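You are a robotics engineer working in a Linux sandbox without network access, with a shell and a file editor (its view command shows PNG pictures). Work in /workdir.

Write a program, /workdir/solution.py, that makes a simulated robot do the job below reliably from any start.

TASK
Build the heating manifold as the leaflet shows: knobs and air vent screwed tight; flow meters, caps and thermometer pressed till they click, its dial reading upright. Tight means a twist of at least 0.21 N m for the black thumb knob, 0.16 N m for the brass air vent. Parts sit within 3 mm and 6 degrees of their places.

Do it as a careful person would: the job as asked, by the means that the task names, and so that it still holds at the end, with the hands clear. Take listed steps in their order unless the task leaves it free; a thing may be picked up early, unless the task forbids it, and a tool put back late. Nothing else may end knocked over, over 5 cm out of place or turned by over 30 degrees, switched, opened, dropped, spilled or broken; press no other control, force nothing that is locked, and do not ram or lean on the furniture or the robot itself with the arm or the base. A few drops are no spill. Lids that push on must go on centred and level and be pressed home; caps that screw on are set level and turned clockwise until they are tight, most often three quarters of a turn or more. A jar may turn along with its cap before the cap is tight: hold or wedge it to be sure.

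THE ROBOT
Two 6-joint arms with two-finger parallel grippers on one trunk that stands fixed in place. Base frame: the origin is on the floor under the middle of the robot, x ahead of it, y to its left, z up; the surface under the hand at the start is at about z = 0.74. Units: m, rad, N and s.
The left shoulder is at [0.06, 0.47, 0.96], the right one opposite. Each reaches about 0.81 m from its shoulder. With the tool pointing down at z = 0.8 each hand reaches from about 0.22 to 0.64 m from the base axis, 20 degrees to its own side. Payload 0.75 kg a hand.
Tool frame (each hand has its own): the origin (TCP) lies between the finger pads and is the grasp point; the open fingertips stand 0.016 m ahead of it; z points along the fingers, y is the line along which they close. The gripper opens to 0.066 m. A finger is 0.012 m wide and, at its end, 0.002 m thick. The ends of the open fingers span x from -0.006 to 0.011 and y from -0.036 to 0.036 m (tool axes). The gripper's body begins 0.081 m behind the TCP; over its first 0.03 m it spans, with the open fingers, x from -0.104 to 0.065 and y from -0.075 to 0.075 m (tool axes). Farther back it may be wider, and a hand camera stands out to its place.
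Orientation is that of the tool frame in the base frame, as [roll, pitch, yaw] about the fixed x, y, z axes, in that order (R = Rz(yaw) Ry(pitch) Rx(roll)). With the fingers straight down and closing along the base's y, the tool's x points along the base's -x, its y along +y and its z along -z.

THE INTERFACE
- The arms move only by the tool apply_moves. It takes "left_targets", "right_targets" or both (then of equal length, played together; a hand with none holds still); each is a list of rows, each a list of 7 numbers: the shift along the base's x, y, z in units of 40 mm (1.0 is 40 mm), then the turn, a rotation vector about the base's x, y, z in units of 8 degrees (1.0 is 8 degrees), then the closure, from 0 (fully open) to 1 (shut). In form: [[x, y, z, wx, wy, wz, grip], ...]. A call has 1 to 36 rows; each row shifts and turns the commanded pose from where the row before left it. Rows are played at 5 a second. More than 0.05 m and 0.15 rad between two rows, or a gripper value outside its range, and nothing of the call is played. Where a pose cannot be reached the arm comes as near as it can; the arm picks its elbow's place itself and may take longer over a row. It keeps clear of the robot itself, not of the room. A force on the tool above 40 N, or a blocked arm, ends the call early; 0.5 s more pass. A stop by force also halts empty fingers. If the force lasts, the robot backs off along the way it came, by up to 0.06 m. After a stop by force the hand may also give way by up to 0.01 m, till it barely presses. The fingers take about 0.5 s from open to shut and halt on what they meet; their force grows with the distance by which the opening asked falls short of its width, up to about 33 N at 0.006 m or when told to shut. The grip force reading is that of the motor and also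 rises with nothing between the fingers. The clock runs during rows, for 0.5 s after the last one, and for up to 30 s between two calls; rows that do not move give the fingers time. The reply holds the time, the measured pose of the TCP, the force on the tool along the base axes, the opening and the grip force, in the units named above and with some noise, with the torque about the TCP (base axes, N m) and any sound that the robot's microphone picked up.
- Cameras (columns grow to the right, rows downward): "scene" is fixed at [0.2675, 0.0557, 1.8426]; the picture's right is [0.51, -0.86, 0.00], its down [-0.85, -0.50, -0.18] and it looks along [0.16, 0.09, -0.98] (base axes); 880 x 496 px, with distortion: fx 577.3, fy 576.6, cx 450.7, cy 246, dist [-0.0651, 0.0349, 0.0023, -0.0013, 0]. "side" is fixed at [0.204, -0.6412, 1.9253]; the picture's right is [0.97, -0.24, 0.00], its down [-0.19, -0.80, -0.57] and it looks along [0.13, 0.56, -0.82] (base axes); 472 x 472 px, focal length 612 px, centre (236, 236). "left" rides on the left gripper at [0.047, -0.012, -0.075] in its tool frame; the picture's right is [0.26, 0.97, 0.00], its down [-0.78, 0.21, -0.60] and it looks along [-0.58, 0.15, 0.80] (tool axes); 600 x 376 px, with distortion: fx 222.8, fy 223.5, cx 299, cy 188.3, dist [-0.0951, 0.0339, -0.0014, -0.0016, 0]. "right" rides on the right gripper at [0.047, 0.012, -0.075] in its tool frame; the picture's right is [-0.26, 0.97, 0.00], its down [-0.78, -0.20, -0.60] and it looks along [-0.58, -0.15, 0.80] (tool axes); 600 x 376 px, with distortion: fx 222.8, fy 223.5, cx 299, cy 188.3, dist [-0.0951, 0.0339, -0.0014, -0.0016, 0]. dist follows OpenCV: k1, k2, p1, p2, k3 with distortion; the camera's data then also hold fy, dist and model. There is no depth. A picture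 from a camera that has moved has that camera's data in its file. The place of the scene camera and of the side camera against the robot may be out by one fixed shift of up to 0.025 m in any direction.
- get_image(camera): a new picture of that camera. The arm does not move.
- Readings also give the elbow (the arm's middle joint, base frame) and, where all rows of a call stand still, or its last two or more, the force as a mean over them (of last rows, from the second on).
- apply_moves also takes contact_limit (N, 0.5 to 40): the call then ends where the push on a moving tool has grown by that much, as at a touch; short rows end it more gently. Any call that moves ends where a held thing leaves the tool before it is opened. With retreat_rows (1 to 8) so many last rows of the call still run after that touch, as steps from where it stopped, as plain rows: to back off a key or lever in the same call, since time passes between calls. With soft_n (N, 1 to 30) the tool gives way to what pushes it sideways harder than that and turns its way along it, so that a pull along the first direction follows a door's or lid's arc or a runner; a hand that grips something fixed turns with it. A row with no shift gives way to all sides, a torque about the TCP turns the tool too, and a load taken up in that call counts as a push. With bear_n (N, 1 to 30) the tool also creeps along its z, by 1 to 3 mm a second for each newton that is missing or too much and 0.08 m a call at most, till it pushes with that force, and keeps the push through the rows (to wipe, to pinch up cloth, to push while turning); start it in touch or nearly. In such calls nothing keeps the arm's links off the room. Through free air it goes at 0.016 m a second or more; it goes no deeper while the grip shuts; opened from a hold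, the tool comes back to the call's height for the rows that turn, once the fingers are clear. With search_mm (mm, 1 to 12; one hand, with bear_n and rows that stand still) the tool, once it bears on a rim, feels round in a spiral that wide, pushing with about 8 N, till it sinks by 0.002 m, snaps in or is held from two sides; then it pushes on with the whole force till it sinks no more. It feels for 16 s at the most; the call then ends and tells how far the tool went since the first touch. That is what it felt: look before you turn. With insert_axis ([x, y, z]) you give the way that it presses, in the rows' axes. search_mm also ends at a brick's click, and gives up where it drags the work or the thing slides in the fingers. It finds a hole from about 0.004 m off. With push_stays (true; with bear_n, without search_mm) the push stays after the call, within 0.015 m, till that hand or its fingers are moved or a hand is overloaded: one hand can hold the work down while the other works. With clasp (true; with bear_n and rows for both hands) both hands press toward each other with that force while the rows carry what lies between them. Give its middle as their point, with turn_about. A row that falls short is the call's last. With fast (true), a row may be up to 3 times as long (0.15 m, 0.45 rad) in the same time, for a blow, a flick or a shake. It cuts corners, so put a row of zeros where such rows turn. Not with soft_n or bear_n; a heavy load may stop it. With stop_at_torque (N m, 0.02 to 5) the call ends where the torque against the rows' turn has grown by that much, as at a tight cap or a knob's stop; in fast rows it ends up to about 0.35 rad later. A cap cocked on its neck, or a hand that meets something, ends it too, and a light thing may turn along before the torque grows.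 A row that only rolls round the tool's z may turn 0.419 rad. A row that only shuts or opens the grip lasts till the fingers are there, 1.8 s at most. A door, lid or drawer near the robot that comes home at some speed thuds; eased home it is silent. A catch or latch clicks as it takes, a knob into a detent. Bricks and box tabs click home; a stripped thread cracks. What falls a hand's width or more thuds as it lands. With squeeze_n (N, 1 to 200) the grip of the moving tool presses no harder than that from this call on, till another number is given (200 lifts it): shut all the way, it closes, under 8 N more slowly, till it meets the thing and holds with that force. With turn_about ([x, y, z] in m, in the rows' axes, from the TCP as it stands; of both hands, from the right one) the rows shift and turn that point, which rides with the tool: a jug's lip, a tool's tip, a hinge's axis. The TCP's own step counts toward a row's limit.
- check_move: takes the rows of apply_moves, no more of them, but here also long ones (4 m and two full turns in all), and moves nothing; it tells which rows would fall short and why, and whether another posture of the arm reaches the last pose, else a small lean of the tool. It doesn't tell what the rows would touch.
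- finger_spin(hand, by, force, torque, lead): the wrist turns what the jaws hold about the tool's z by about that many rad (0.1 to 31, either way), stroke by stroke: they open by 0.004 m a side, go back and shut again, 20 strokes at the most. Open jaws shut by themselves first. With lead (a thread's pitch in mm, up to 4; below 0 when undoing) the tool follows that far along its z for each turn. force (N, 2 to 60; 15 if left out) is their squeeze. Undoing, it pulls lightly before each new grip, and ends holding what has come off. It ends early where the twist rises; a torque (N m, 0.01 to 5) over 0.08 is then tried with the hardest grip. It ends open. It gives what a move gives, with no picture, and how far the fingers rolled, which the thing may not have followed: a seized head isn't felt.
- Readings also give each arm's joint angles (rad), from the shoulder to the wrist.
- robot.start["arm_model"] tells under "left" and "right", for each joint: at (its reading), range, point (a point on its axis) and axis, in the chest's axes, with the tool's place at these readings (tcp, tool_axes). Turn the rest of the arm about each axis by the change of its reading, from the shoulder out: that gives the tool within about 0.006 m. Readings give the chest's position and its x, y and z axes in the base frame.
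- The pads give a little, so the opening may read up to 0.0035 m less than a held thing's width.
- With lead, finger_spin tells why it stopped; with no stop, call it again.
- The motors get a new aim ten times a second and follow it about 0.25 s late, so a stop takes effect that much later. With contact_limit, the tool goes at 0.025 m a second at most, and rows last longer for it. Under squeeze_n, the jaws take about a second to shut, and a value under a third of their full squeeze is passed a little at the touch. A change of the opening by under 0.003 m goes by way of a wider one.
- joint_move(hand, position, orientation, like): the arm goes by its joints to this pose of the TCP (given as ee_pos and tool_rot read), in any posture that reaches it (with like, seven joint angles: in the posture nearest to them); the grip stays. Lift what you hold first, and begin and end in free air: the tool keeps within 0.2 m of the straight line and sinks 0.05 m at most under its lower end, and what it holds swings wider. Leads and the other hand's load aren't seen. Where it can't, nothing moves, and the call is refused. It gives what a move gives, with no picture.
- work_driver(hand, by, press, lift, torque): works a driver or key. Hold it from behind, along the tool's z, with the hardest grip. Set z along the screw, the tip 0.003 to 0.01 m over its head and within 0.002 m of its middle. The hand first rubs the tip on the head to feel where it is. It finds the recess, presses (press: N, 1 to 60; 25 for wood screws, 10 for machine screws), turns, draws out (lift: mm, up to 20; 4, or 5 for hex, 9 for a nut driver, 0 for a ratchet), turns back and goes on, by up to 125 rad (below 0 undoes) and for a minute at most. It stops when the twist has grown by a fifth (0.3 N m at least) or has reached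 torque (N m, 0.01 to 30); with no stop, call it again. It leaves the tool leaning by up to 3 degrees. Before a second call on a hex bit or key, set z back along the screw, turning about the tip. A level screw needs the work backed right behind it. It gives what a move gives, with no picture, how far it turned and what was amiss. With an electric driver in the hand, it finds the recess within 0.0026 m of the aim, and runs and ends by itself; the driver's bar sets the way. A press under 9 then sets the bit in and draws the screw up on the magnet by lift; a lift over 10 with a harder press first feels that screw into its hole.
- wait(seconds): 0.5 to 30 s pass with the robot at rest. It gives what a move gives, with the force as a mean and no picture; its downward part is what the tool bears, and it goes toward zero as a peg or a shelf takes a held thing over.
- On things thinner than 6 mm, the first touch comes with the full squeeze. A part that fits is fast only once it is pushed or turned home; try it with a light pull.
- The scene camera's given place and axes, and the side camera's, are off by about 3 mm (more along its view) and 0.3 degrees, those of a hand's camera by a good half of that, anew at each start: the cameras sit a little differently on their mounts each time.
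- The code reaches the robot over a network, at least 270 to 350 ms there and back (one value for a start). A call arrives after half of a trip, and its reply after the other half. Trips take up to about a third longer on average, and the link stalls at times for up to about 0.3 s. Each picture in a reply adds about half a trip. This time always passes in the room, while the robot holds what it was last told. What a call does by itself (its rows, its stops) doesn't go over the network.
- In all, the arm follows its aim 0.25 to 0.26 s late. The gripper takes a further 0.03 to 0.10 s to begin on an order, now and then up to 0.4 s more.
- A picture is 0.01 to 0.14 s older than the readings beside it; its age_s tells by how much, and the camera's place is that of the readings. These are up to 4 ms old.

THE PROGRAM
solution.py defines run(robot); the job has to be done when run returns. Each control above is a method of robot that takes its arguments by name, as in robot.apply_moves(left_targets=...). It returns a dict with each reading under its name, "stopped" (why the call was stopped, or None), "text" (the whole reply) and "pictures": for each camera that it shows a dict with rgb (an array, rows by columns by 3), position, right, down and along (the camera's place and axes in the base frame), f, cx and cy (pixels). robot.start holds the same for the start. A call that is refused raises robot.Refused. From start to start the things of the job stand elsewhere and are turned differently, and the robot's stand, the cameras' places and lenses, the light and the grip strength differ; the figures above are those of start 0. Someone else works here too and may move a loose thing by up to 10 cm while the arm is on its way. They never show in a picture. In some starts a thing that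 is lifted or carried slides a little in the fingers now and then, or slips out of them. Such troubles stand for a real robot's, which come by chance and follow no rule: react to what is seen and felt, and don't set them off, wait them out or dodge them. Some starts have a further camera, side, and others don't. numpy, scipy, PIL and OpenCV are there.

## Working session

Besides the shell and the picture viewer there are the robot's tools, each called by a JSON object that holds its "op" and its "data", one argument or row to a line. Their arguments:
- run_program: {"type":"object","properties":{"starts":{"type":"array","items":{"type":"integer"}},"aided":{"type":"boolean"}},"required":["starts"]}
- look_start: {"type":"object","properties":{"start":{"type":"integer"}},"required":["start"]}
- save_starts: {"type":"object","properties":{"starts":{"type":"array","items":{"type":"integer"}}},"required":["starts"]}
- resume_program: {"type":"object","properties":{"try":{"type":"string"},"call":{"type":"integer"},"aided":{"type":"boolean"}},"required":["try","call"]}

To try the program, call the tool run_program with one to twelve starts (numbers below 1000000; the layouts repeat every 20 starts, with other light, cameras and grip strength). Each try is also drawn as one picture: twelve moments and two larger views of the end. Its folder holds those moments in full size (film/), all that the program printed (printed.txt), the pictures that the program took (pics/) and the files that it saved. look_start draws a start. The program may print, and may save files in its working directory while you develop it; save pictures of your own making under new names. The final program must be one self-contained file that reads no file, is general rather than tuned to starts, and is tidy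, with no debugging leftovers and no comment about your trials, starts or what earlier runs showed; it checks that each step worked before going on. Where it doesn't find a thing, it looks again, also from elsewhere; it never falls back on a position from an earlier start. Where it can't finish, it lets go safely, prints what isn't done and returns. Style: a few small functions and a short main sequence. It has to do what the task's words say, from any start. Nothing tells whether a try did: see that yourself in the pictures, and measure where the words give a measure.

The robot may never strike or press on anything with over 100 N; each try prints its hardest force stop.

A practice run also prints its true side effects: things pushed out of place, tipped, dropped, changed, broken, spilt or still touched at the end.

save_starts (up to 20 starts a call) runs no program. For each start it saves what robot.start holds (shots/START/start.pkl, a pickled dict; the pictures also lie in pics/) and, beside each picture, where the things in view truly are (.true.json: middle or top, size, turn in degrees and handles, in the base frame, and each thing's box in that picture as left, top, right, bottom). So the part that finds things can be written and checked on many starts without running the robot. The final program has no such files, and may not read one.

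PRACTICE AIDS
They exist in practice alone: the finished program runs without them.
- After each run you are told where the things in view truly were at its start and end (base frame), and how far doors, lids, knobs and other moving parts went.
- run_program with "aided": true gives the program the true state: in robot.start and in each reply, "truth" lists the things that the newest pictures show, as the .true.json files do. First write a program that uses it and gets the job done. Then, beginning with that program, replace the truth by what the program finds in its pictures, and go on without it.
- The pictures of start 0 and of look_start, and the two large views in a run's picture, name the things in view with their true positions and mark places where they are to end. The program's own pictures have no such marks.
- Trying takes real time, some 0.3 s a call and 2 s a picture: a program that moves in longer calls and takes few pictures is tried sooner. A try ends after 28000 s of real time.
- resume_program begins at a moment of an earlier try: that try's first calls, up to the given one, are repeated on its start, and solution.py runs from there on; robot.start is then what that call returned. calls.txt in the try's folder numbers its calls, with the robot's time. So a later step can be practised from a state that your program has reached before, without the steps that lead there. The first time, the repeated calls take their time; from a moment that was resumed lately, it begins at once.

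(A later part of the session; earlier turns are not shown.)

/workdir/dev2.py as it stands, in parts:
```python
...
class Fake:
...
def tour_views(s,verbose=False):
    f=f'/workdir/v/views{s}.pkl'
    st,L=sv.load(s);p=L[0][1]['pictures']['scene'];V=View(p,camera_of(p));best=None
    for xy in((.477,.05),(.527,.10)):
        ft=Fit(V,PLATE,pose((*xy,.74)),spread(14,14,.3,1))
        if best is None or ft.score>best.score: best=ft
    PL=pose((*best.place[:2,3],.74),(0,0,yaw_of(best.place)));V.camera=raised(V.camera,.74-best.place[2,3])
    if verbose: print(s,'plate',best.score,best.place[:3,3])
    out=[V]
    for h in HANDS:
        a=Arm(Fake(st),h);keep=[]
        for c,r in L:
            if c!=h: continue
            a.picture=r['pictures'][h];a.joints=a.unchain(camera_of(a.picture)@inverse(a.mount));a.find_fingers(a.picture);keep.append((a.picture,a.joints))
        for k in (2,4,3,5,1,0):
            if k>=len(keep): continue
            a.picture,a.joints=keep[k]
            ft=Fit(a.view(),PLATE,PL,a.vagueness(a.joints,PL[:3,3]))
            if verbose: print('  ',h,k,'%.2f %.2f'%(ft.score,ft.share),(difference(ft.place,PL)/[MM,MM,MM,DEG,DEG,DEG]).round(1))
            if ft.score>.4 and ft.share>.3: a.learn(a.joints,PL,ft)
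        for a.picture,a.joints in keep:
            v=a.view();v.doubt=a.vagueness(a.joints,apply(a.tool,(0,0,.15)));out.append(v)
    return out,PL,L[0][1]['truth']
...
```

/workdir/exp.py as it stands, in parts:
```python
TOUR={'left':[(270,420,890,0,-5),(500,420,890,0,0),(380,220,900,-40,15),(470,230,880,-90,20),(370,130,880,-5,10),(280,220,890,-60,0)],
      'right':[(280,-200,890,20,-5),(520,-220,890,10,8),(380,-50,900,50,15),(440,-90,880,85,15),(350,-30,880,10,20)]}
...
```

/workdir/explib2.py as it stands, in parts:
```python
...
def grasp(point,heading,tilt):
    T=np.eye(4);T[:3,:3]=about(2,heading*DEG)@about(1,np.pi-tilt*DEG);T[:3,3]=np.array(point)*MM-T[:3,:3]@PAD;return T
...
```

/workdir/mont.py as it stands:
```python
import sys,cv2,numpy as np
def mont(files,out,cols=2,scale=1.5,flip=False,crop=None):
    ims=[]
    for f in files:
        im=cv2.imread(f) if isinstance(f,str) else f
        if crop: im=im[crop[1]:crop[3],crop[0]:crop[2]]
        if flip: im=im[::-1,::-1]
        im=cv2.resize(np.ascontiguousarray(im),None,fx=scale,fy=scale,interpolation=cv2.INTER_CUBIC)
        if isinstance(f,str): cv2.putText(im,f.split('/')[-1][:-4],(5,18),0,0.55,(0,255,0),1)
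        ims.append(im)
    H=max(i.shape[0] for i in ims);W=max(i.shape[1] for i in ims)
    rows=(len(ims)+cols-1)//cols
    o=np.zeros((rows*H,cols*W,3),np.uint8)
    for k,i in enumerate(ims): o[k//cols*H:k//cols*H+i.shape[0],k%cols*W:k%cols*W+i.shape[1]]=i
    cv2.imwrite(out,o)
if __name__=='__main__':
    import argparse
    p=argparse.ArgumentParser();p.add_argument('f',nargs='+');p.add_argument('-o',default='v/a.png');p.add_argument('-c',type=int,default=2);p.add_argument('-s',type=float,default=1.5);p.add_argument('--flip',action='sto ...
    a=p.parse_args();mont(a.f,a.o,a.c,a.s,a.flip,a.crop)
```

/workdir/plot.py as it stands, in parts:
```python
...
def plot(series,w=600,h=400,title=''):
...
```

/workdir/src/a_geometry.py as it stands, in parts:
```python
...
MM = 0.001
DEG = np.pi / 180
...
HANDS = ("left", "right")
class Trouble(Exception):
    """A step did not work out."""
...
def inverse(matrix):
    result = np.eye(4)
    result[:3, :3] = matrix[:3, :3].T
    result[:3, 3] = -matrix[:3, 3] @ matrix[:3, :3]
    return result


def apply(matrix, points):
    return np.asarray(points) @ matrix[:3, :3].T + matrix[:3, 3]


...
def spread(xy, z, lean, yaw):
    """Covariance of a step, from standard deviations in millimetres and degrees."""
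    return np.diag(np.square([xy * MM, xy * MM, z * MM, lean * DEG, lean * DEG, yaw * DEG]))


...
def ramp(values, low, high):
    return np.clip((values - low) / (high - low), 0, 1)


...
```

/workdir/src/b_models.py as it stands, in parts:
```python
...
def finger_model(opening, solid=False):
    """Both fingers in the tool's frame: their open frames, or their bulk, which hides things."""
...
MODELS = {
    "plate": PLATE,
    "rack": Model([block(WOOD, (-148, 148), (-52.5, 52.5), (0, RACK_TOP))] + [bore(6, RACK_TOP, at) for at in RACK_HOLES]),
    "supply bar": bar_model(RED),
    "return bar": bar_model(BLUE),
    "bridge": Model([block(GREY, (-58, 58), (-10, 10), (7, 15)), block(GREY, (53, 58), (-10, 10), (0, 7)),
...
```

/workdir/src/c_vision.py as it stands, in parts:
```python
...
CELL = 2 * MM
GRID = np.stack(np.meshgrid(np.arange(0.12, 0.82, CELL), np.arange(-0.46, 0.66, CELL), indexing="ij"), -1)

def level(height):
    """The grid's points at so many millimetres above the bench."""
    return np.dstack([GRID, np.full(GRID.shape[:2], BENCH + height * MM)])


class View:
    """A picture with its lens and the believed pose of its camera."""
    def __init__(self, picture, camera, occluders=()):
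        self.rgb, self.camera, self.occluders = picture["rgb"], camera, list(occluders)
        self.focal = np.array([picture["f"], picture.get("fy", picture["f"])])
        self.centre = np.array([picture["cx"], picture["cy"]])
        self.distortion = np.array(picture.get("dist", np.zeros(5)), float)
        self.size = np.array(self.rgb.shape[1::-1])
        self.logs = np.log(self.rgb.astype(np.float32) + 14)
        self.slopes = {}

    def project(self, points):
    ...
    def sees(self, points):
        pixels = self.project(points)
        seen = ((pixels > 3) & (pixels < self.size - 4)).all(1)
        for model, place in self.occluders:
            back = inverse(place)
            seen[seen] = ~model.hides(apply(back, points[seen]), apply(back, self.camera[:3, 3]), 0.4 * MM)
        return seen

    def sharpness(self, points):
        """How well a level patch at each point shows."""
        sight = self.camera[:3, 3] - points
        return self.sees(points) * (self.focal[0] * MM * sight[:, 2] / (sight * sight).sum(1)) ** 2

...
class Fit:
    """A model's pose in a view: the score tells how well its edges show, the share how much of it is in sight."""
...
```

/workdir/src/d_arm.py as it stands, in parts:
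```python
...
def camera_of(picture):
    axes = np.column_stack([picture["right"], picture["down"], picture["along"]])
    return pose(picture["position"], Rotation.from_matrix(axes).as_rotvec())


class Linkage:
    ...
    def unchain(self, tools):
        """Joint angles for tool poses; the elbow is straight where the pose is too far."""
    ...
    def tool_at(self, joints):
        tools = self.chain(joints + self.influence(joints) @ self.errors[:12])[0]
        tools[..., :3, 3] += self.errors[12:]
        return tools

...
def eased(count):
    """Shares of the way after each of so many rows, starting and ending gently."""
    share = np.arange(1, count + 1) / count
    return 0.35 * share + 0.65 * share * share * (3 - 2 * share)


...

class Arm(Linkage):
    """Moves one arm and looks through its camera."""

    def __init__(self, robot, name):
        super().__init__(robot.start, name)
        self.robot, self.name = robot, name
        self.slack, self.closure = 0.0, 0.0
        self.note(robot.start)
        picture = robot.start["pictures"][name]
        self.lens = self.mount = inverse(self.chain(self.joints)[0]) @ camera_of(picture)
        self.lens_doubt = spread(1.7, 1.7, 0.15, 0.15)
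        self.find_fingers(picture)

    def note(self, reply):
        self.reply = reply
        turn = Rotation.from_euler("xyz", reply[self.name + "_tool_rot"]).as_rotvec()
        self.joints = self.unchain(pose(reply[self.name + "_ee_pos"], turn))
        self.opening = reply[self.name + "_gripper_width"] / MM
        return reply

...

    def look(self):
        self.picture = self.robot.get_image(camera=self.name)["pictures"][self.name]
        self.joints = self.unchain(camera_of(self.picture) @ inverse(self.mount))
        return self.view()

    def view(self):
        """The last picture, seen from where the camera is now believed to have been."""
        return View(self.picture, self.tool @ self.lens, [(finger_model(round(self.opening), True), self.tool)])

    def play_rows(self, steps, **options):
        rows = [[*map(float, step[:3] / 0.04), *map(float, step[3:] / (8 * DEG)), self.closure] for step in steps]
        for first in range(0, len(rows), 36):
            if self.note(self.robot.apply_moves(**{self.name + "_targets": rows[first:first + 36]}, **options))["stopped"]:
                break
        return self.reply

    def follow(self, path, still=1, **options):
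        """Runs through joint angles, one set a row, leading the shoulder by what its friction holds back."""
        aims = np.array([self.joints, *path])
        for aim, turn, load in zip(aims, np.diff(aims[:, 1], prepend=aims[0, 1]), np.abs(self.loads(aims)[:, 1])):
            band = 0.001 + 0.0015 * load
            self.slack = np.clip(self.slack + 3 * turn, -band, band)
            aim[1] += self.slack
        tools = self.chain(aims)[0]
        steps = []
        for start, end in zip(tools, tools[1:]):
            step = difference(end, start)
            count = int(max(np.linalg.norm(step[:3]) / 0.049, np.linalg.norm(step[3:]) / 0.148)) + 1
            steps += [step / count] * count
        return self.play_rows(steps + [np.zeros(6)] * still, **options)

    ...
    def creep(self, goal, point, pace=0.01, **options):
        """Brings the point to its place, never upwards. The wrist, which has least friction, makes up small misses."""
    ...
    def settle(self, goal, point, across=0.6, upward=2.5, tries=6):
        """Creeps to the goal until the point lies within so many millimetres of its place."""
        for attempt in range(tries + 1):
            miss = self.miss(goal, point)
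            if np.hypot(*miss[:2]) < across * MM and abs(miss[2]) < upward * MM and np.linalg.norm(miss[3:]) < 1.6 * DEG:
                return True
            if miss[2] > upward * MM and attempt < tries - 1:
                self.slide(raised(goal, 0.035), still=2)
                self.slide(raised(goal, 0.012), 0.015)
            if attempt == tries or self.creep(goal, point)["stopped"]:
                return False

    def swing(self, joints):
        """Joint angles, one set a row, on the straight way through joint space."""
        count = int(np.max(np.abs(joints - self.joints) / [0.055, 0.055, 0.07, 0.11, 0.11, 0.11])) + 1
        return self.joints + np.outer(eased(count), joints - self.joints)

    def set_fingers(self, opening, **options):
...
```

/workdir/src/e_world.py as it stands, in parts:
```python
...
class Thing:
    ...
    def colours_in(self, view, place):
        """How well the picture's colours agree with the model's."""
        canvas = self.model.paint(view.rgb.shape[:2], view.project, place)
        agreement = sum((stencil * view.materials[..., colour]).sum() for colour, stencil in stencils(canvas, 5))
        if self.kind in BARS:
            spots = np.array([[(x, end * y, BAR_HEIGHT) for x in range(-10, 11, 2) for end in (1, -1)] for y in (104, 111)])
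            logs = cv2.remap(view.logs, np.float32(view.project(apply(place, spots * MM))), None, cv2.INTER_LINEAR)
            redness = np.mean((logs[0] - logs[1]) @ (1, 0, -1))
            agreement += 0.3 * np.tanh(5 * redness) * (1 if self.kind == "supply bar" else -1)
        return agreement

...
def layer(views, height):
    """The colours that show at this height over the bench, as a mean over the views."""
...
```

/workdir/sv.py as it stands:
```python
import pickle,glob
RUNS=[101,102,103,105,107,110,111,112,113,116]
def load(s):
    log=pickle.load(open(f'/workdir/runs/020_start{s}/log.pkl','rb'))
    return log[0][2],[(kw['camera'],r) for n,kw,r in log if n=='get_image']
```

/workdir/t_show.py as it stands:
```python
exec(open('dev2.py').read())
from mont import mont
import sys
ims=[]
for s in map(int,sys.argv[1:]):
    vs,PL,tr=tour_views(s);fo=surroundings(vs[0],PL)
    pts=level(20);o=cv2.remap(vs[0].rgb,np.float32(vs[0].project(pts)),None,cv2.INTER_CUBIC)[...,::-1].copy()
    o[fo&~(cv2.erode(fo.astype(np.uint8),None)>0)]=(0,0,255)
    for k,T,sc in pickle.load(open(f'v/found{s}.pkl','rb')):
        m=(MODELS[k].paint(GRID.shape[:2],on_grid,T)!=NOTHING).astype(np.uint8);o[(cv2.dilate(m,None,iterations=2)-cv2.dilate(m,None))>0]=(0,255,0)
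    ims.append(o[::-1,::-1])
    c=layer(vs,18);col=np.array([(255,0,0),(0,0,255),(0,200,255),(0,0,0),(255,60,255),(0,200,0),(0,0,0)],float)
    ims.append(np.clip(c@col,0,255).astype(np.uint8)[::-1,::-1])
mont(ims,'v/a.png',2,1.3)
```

View /workdir/v/a.png

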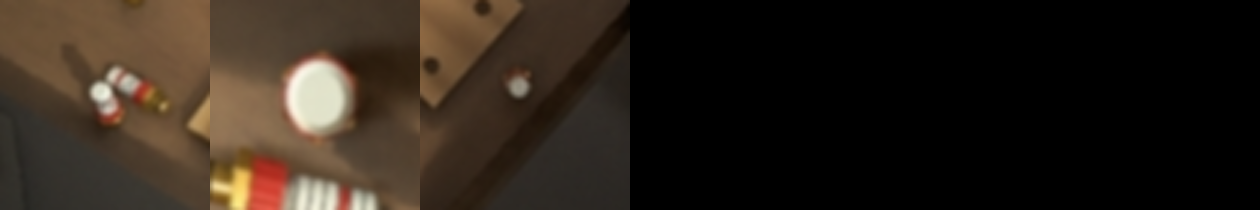

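```bash
cd /workdir; cat > /tmp/a.py <<'E'
exec(open('dev2.py').read());exec(open('explib2.py').read())
from mont import mont
st,L=sv.load(110);A={h:Arm(Fake(st),h) for h in HANDS}
gx,gy=np.meshgrid(np.arange(.19,.70,.015),np.arange(-.36,.58,.015),indexing='ij');P=np.stack([gx,gy,0*gx+.75],-1).reshape(-1,3);P2=P+(0,0,.04)
pic={h:dict(st['pictures'][h],rgb=np.zeros((376,600,1),np.uint8)) for h in HANDS}
def cover(h,p):
    T=grasp(p[:3],*p[3:]);v=View.__new__(View);v.__dict__.update(V0[h].__dict__);v.camera=T@A[h].lens;v.occluders=[(finger_model(66,True),T)]
    s=v.camera[:3,3]-P;d=np.linalg.norm(s,axis=1);ob=np.degrees(np.arccos(s[:,2]/d))
    q=ramp(ob,5,20)*ramp(-ob,-62,-48)*ramp(-d,-.42,-.30);ok=q>0
    ok[ok]=v.sees(P[ok])&v.sees(P2[ok]);return q*ok
V0={h:View(pic[h],np.eye(4)) for h in HANDS}
C=[]
for h in HANDS:
    a=A[h]
    for x in range(230,560,50):
      for y in range(-350,560,60):
        for hd in range(-150,151,30):
          for t in(-10,5,20):
            T=grasp((x,y,910),hd,t);q=a.unchain(T)
            if q[2]<.8 or q[2]>2.6 or not .6<q[4]<1.95 or abs(q[5])>2.3 or abs(q[3])>.8 or abs(q[0])>1.1 or q[1]<-.9: continue
            if y>480 or np.hypot(*(T[:2,3]-a.shoulder[:2]))<.2: continue
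            C.append((h,(x,y,910,hd,t)))
print(len(C));Q=np.array([cover(*c) for c in C],np.float32)
fixed=[('left',(380,220,900,-40,15)),('left',(370,130,890,-5,10)),('left',(470,230,890,-90,20)),('right',(380,-50,900,50,15)),('right',(350,-30,890,10,20)),('right',(440,-90,890,85,15))]
val=lambda t:(1-np.exp(-1.1*t)).mean(-1)
base=sum(cover(*c) for c in fixed);sel=[]
for k in range(8):
    sel.append(int(val(base+Q[sel].sum(0)+Q).argmax()))
for it in range(3):
    for k in range(len(sel)):
        sel[k]=int(val(base+Q[sel[:k]+sel[k+1:]].sum(0)+Q).argmax())
for i in sel: print(C[i],A[C[i][0]].unchain(grasp(C[i][1][:3],*C[i][1][3:])).round(2))
tot=base+Q[sel].sum(0);print(val(base),val(tot),[(tot<t).mean().round(3) for t in(.3,.8,1.5)])
mont([cv2.cvtColor(np.uint8(np.clip(t.reshape(gx.shape)[::-1,::-1]*85,0,255)),cv2.COLOR_GRAY2BGR) for t in(base,tot)],'v/a.png',2,8)
E
python3 - < /tmp/a.py
```

```text
2011
('left', (480, 370, 910, 60, 5)) [ 0.27  0.31  1.63 -0.09  1.17  1.35]
('right', (380, -170, 910, -90, -10)) [0.68 0.27 1.71 0.16 1.06 2.18]
('left', (380, 430, 910, 120, -10)) [ 0.02 -0.06  2.16  0.18  0.97  2.02]
('right', (430, -350, 910, 90, 20)) [ 0.14  0.17  1.89  0.4   1.07 -1.62]
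('left', (530, 370, 910, 30, -10)) [0.16 0.59 1.18 0.11 1.5  0.67]
('right', (230, -110, 910, 0, -10)) [1.04 0.28 1.69 0.16 1.26 0.99]
('right', (530, -110, 910, 0, 20)) [ 0.73  0.72  0.99 -0.25  1.18  0.79]
('left', (230, 250, 910, 0, 5)) [ 0.96 -0.17  2.26 -0.08  1.    1.  ]
0.37654300297036714 0.8231137958648848 [np.float64(0.02), np.float64(0.091), np.float64(0.317)]
```

View /workdir/v/a.png

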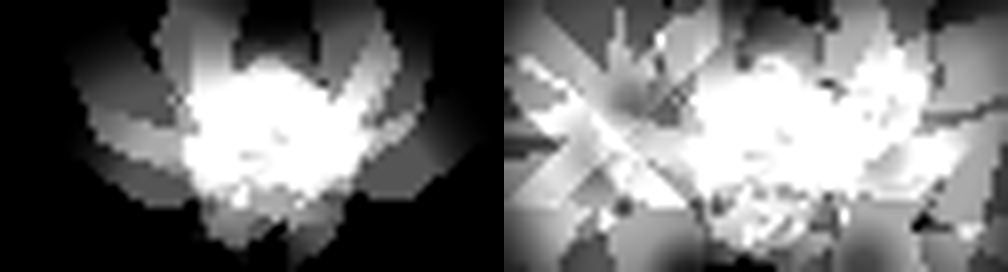

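```bash
cd /workdir; python3 - <<'E'
s=open('/tmp/a.py').read()
s=s.replace("range(230,560,50)","range(210,580,40)").replace("range(-350,560,60)","range(-350,560,50)")
s=s.replace("""fixed=[('left',(380,220,900,-40,15)),('left',(370,130,890,-5,10)),('left',(470,230,890,-90,20)),('right',(380,-50,900,50,15)),('right',(350,-30,890,10,20)),('right',(440,-90,890,85,15))]""",
"""fixed=[('left',(380,220,910,-40,15)),('left',(470,230,910,-90,20)),('right',(380,-50,910,50,15)),('right',(440,-90,910,85,15))]""")
s=s.replace("range(8)","range(12)").replace("np.exp(-1.1*t)","np.exp(-1.3*t)").replace("abs(q[5])>2.3","abs(q[5])>2.0").replace("q[2]<.8 ","q[2]<.9 ")
open('/tmp/a.py','w').write(s)
E
python3 - < /tmp/a.py
```

```text
2791
('left', (250, 350, 910, 0, 5)) [ 0.6  -0.36  2.43 -0.06  1.    0.63]
('right', (410, -250, 910, 120, -10)) [ 0.66  0.28  1.69 -0.19  1.2  -1.37]
('left', (490, 400, 910, 60, -10)) [0.08 0.39 1.53 0.16 1.31 1.08]
('right', (450, -350, 910, 90, 20)) [ 0.13  0.22  1.81  0.39  1.1  -1.62]
('left', (210, 250, 910, 0, 5)) [ 1.02 -0.2   2.29 -0.09  1.01  1.06]
('left', (530, 350, 910, 30, -10)) [0.2  0.61 1.16 0.11 1.51 0.71]
('right', (570, -150, 910, 0, 20)) [ 0.63  0.75  0.93 -0.22  1.18  0.68]
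('right', (250, -250, 910, 90, -10)) [ 0.94 -0.    2.08 -0.11  1.21 -0.59]
('left', (530, 100, 910, -30, 20)) [ 0.69  0.68  1.05 -0.06  1.06  0.18]
('left', (290, 350, 910, -30, -10)) [ 0.49 -0.07  2.16 -0.01  1.22 -0.03]
('right', (210, -100, 910, 0, -10)) [1.1  0.28 1.7  0.16 1.25 1.04]
('left', (530, 400, 910, 30, 5)) [ 0.17  0.43  1.45 -0.06  1.19  0.71]
0.33635174925966316 0.9254106449606576 [np.float64(0.0), np.float64(0.013), np.float64(0.132)]
```

View /workdir/v/a.png

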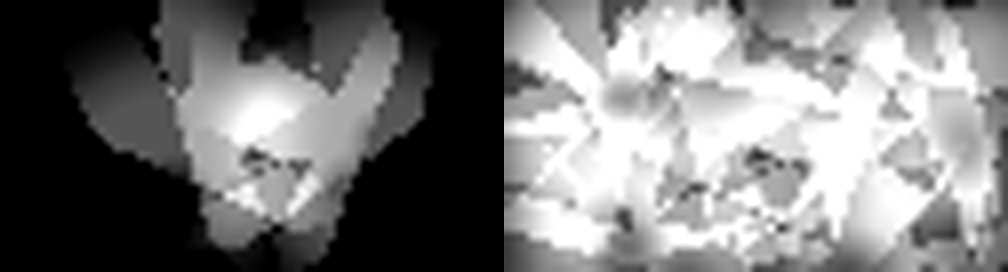

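```bash
cd /workdir
ls runs/ | tail -30 | tr '\n' ' '; grep -n -i thermo runs/019_start20/printed.txt | head; cat > /tmp/a.py <<'E'
exec(open('dev2.py').read())
from mont import mont
ims=[]
for s in sv.RUNS:
    vs,PL,tr=tour_views(s)
    T=[T for k,T,sc in pickle.load(open(f'v/found{s}.pkl','rb')) if k=='thermometer'][0]
    g=np.mgrid[20:-20:-.25,20:-20:-.25];P=np.dstack([g[0],g[1],0*g[0]+33.6])*MM;c=apply(T,(0,0,.0336))
    v=max(vs,key=lambda v:v.sharpness(apply(T,P[::40,::40].reshape(-1,3))).mean());f=Fit(v,MODELS['thermometer'],T,spread(2,.5,.3,0))
    ims.append(cv2.remap(v.rgb,np.float32(v.project(apply(f.place,P))),None,cv2.INTER_CUBIC)[...,::-1])
mont(ims,'v/a.png',5,1.5)
E
python3 - < /tmp/a.py; ls runs/019_start20/*.jpg | wc -l
```

```text
010_start40 011_start0 011_start60 012_start0 013_start0 014_start0 015_start0 015_start60 016_start0 016_start60 018_start0 018_start20 018_start40 018_start60 018_start80 019_start0 019_start20 019_start40 019_start60 019_start80 020_start101 020_start102 020_start103 020_start105 020_start107 020_start110 020_start111 020_start112 020_start113 020_start116 68:fit thermometer 0.58 1.0 (635.1 279.9 743.3 | lean -0.2 -0.4 yaw -0.0) [0.1 -3.1 3.3 | 0.4 -0.2 -0.0]
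70:fit thermometer 0.58 1.0 (635.9 280.0 741.9 | lean -0.3 -0.2 yaw -0.0) [0.8 0.0 -1.4 | -0.2 -0.1 -0.0]
74:inhand thermometer 0.54 1.0 (636.7 279.9 800.7 | lean -1.2 -0.3 yaw 0.6) [0.5 -0.3 -0.8 | 0.1 -1.0 0.4] w 34.7
76:inhand thermometer 0.64 0.99 (304.3 -35.6 807.6 | lean 0.4 0.6 yaw -46.3) [-0.1 -0.0 0.1 | -0.0 -0.2 -0.1] w 34.7
79:inhand thermometer 0.64 0.99 (303.7 -35.1 796.8 | lean 0.8 -0.0 yaw -46.1) [-0.7 1.1 0.6 | 0.6 0.4 0.2] w 34.7
89:inhand thermometer 0.6 0.97 (304.4 -37.6 772.7 | lean 0.8 0.0 yaw -45.8) [-0.4 0.5 1.4 | 0.8 0.5 0.4] w 34.4
90:fit thermometer 0.53 1.0 (304.7 -37.8 773.1 | lean 0.6 2.0 yaw -46.1) [0.7 -1.2 2.1 | -2.0 0.6 -0.0]
50
```

View /workdir/v/a.png

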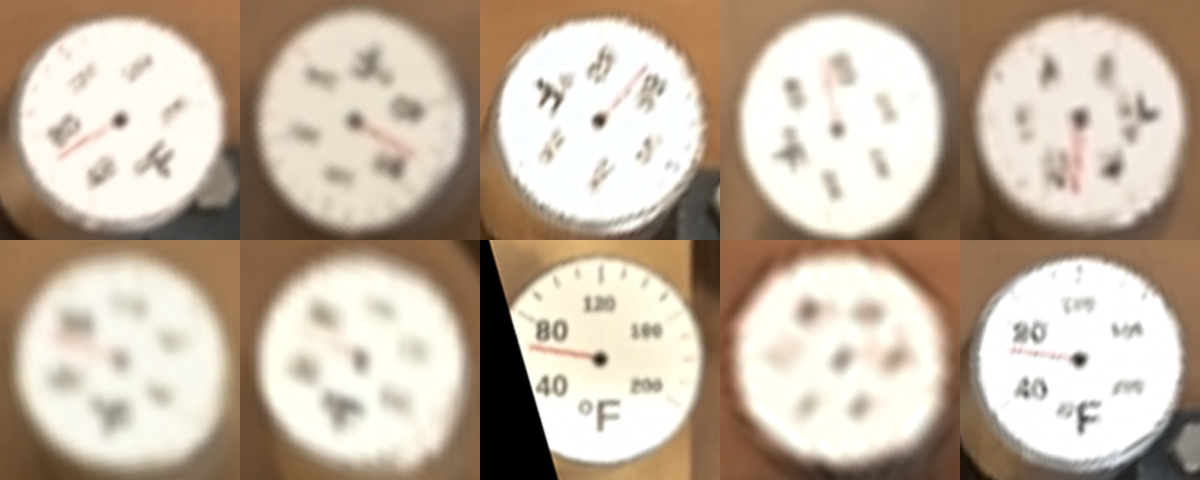

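```bash
cd /workdir; cat runs/01[6-9]*/printed.txt | grep -E '^\s+\[[0-9]+ t=' | sed -E 's/^\s+\[[0-9]+ t=[0-9]+\] //; s/-?[0-9]+(\.[0-9]+)?/N/g' | cut -c1-260 | sort | uniq -c | sort -rn | head -14; sed -n 66,92p runs/019_start20/printed.txt | cut -c1-170
```

```text
     28 apply_moves stopped in row N (left hand): the force on the tool passed its limit at N N (the readings are from after the stop); the commanded pose is now the measured one | stopped in row N (left hand): the force on the tool passed its limit at N N (the readin
      7 finger_spin None | fingers rolled: N | strokes: N
      7 apply_moves None | left hand out of reach, approached as far as the arm can: row N (row N: the arm can't take that pose from this posture; short by N m and N rad)
      6 apply_moves None | left hand out of reach, approached as far as the arm can: row N (row N: joint N at its end (N is at the shoulder); short by N m and N rad)
      5 apply_moves None | heard: snap
      4 apply_moves stopped in row N (right hand): the force on the tool passed its limit at N N (the readings are from after the stop); the commanded pose is now the measured one | stopped in row N (right hand): the force on the tool passed its limit at N N (the read
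      3 apply_moves stopped in row N (right hand): the torque grew by the amount asked; the commanded pose is now the measured one | stopped in row N (right hand): the torque grew by the amount asked; the commanded pose is now the measured one
      3 apply_moves stopped in row N (left hand): the torque grew by the amount asked; the commanded pose is now the measured one | stopped in row N (left hand): the torque grew by the amount asked; the commanded pose is now the measured one
      2 apply_moves stopped in row N (left hand): the arm was blocked; the commanded pose is now the measured one | stopped in row N (left hand): the arm was blocked; the commanded pose is now the measured one
      1 finger_spin the arm has no room for the strokes | fingers rolled: N | strokes: N | stopped: the arm has no room for the strokes
      1 apply_moves stopped in row N (right hand): it sank and bears again, or is held from two sides; the commanded pose is now the measured one | the right tool went since the first touch: [N, N, N] | heard: snap | stopped in row N (right hand): it sank and bears ag
      1 apply_moves stopped in row N (left hand): it sank and bears again, or is held from two sides; the commanded pose is now the measured one | the left tool went since the first touch: [N, N, N] | stopped in row N (left hand): it sank and bears again, or is held f
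      1 apply_moves None | the left tool went since the first touch: [N, N, N]
fit return bar 0.64 0.99 (298.8 47.2 740.9 | lean -0.5 0.2 yaw 3.8) [1.3 -2.3 0.9 | -0.2 -0.5 -0.2]
  travel miss [3.0 2.4 4.5 | -0.0 -0.4 -0.3] [ 0.33  0.78  1.17 -0.03  0.81  0.05]
fit thermometer 0.58 1.0 (635.1 279.9 743.3 | lean -0.2 -0.4 yaw -0.0) [0.1 -3.1 3.3 | 0.4 -0.2 -0.0]
  down [0.5 -0.0 -0.1 | 0.5 0.6 0.2]
fit thermometer 0.58 1.0 (635.9 280.0 741.9 | lean -0.3 -0.2 yaw -0.0) [0.8 0.0 -1.4 | -0.2 -0.1 -0.0]
  settle True 1 [0.7 0.3 -0.1 | 0.6 0.7 -0.3]
  shut 34.7 23.4 (array([ 1. , -0.4,  2.1]), [0.09, 0.15, 0.03])
  lift [-0.0 -0.2 0.6 | -0.0 -0.3 -0.2] 34.7 (array([ 2.5, -0.9, -6.3]), [-0.14, -0.2, 0.03])
inhand thermometer 0.54 1.0 (636.7 279.9 800.7 | lean -1.2 -0.3 yaw 0.6) [0.5 -0.3 -0.8 | 0.1 -1.0 0.4] w 34.7
  travel miss [-2.3 -1.2 -3.8 | 0.4 0.1 -0.0] [ 1.12  0.59  1.44 -0.    0.73  0.01]
inhand thermometer 0.64 0.99 (304.3 -35.6 807.6 | lean 0.4 0.6 yaw -46.3) [-0.1 -0.0 0.1 | -0.0 -0.2 -0.1] w 34.7
ref 0.6 0.28 chi 1 [0.2 -0.1 -1.2 | 0.1 -0.1 0.0]
  creep [0.7 -1.2 0.5 | 0.6 -0.4 0.1]
inhand thermometer 0.64 0.99 (303.7 -35.1 796.8 | lean 0.8 -0.0 yaw -46.1) [-0.7 1.1 0.6 | 0.6 0.4 0.2] w 34.7
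ref 0.59 0.27 chi 2 [-0.1 -0.1 -1.2 | -0.0 -0.1 0.1]
  settle True 2 [0.5 -0.1 0.5 | 0.6 -0.6 -0.1]
lower 15 [-0.2 0.1 15.0 | -0.6 0.6 0.1] (array([-0.8,  1.2,  2.8]), [0.19, 0.14, 0.05])
lower 8 [1.3 -2.5 14.6 | -1.2 0.0 -0.4] (array([-1.8,  2.5,  9.6]), [0.32, 0.12, -0.07])
lower 3 [1.4 -3.5 7.6 | -1.6 -0.1 0.0] (array([ 0.3, -1.6, 11.8]), [0.21, 0.19, -0.01])
lower 0 [1.4 -3.6 7.1 | -1.7 0.0 -0.1] (array([-2. ,  3.9, 15.4]), [-0.01, -0.02, -0.02])
      [126 t=200] apply_moves None | heard: snap
press 8 [0.1 -1.1 0.6 | -0.8 0.3 0.1] (array([-2.1,  4.3, 21.2]), [-0.3, -0.09, 0.02]) w 34.4
eased [-0.1 -1.0 0.5 | -0.8 0.3 -0.1] (array([-2.7,  4.4, 10. ]), [-0.22, -0.18, -0.05]) w 34.4
inhand thermometer 0.6 0.97 (304.4 -37.6 772.7 | lean 0.8 0.0 yaw -45.8) [-0.4 0.5 1.4 | 0.8 0.5 0.4] w 34.4
fit thermometer 0.53 1.0 (304.7 -37.8 773.1 | lean 0.6 2.0 yaw -46.1) [0.7 -1.2 2.1 | -2.0 0.6 -0.0]
  travel miss [-2.4 3.6 -7.6 | 0.7 0.2 0.2] [ 1.06  0.26  1.89 -0.02  0.81  0.02]
fit return bar 0.62 0.98 (299.6 45.3 741.1 | lean -0.6 0.3 yaw 3.9) [2.1 -2.2 1.1 | -0.3 -0.6 -0.1]
```

```bash
cd /workdir; python3 - <<'E'
p='src/d_arm.py';s=open(p).read()
s=s.replace('''        self.slack, self.closure = 0.0, 0.0
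        self.note(robot.start)
''','''        self.slack, self.closure, self.clicked, self.load = 0.0, 0.0, False, None
        self.note(robot.start)
''')
s=s.replace('''        self.reply = reply
        turn =''','''        self.clicked |= "snap" in reply.get("text", "")
        turn =''')
a=s.index("    def look(self):");b=s.index("    def follow(self")
s=s[:a]+'''    def look(self):
        picture = self.robot.get_image(camera=self.name)["pictures"][self.name]
        self.joints = self.unchain(camera_of(picture) @ inverse(self.mount))
        return self.view(picture, self.joints)

    def view(self, picture, joints):
        """A picture, seen from where the camera is now believed to have been."""
        tool = self.tool_at(joints)
        return View(picture, tool @ self.lens, [(finger_model(round(self.opening), True), tool)])

    def play_rows(self, steps, **options):
        """Plays the steps; tells whether a limit on the torque ended them. Any other stop is trouble."""
        rows = [[*map(float, step[:3] / 0.04), *map(float, step[3:] / (8 * DEG)), self.closure] for step in steps]
        for first in range(0, len(rows), 36):
            stop = self.note(self.robot.apply_moves(**{self.name + "_targets": rows[first:first + 36]}, **options))["stopped"]
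            if stop and "torque grew" not in stop:
                raise Trouble(stop)
            if stop:
                return True
        return False

'''+s[b:]
s=s.replace('''            if attempt == tries or self.creep(goal, point)["stopped"]:
                return False

    def swing(self, joints):
        """Joint angles, one set a row, on the straight way through joint space."""
        count = int(np.max(np.abs(joints - self.joints) / [0.055, 0.055, 0.07, 0.11, 0.11, 0.11])) + 1
        return self.joints + np.outer(eased(count), joints - self.joints)
''','''            if attempt < tries:
                self.creep(goal, point)
        return False
''')
s=s.replace('''

class Arm(Linkage):''','''

def swing(start, goal):
    """Joint angles, one set a row, on the straight way through joint space."""
    count = int(np.max(np.abs(goal - start) / [0.055, 0.055, 0.07, 0.11, 0.11, 0.11])) + 1
    return start + np.outer(eased(count), goal - start)


class Arm(Linkage):''')
open(p,'w').write(s)
p='src/c_vision.py';s=open(p).read()
s=s.replace('''        self.rgb, self.camera, self.occluders = picture["rgb"], camera, list(occluders)
''','''        self.picture, self.camera, self.occluders = picture, camera, list(occluders)
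''').replace("np.array(self.rgb.shape[1::-1])",'np.array(picture["rgb"].shape[1::-1])').replace("np.log(self.rgb.astype",'np.log(picture["rgb"].astype')
s=s.replace("np.arange(-0.46, 0.66, CELL)","np.arange(-0.46, 0.70, CELL)")
open(p,'w').write(s)
p='src/e_world.py';s=open(p).read()
s=s.replace("view.rgb.shape[:2]","view.logs.shape[:2]")
open(p,'w').write(s)
for p in('core.py','spy.py'):
    s=open(p).read().replace("view.rgb","view.picture['rgb']");open(p,'w').write(s)
s=open('dev2.py').read().replace("a.view()","a.view(a.picture,a.joints)");open('dev2.py','w').write(s)
s=open('t_show.py').read().replace("vs[0].rgb","vs[0].picture['rgb']");open('t_show.py','w').write(s)
E
cat > /tmp/a.py <<'E'
exec(open('dev2.py').read())
import plot
from mont import mont
ims=[];S=[]
for s in sv.RUNS:
    vs,PL,tr=tour_views(s);c=layer(vs[:1],0)
    x=GRID[:,0,0];y=GRID[0,:,1];m=(x>.26)&(x<.66);k=y>.5
    pts=level(0);lg=cv2.remap(vs[0].logs,np.float32(vs[0].project(pts)),None,1)
    w=np.median((lg[...,0]-lg[...,2])[m],0);w-=np.median(w[(y>.4)&(y<.56)])
    S.append((y[k],w[k]));F=pickle.load(open(f'v/found{s}.pkl','rb'))
    # leaflet edge by stereo
    print(s,'wall %.3f'%y[k][np.argmax(w[k]<-.1)],'plate',PL[:2,3].round(3),'max y %.3f'%max(T[1,3] for _,T,_ in F),vs[0].camera[:3,3].round(2))
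mont([plot.plot(S[:5]),plot.plot(S[5:])],'v/a.png',2,1)
E
python3 - < /tmp/a.py
```

```text
101 wall 0.618 plate [0.472 0.042] max y 0.431 [ 0.22 -0.08  1.77]
102 wall 0.644 plate [0.464 0.063] max y 0.495 [ 0.2  -0.03  1.9 ]
103 wall 0.638 plate [0.534 0.057] max y 0.458 [0.53 0.18 1.83]
105 wall 0.624 plate [0.474 0.048] max y 0.420 [ 0.19 -0.13  1.75]
107 wall 0.614 plate [0.49  0.038] max y 0.410 [ 0.14 -0.2   1.77]
110 wall 0.632 plate [0.469 0.052] max y 0.457 [-0.13 -0.18  2.11]
111 wall 0.628 plate [0.482 0.042] max y 0.444 [0.33 0.18 2.21]
112 wall 0.636 plate [0.492 0.055] max y 0.437 [0.08 0.01 1.75]
113 wall 0.630 plate [0.523 0.053] max y 0.449 [ 0.16 -0.18  1.78]
116 wall 0.634 plate [0.454 0.053] max y 0.469 [-0.02 -0.06  2.1 ]
```

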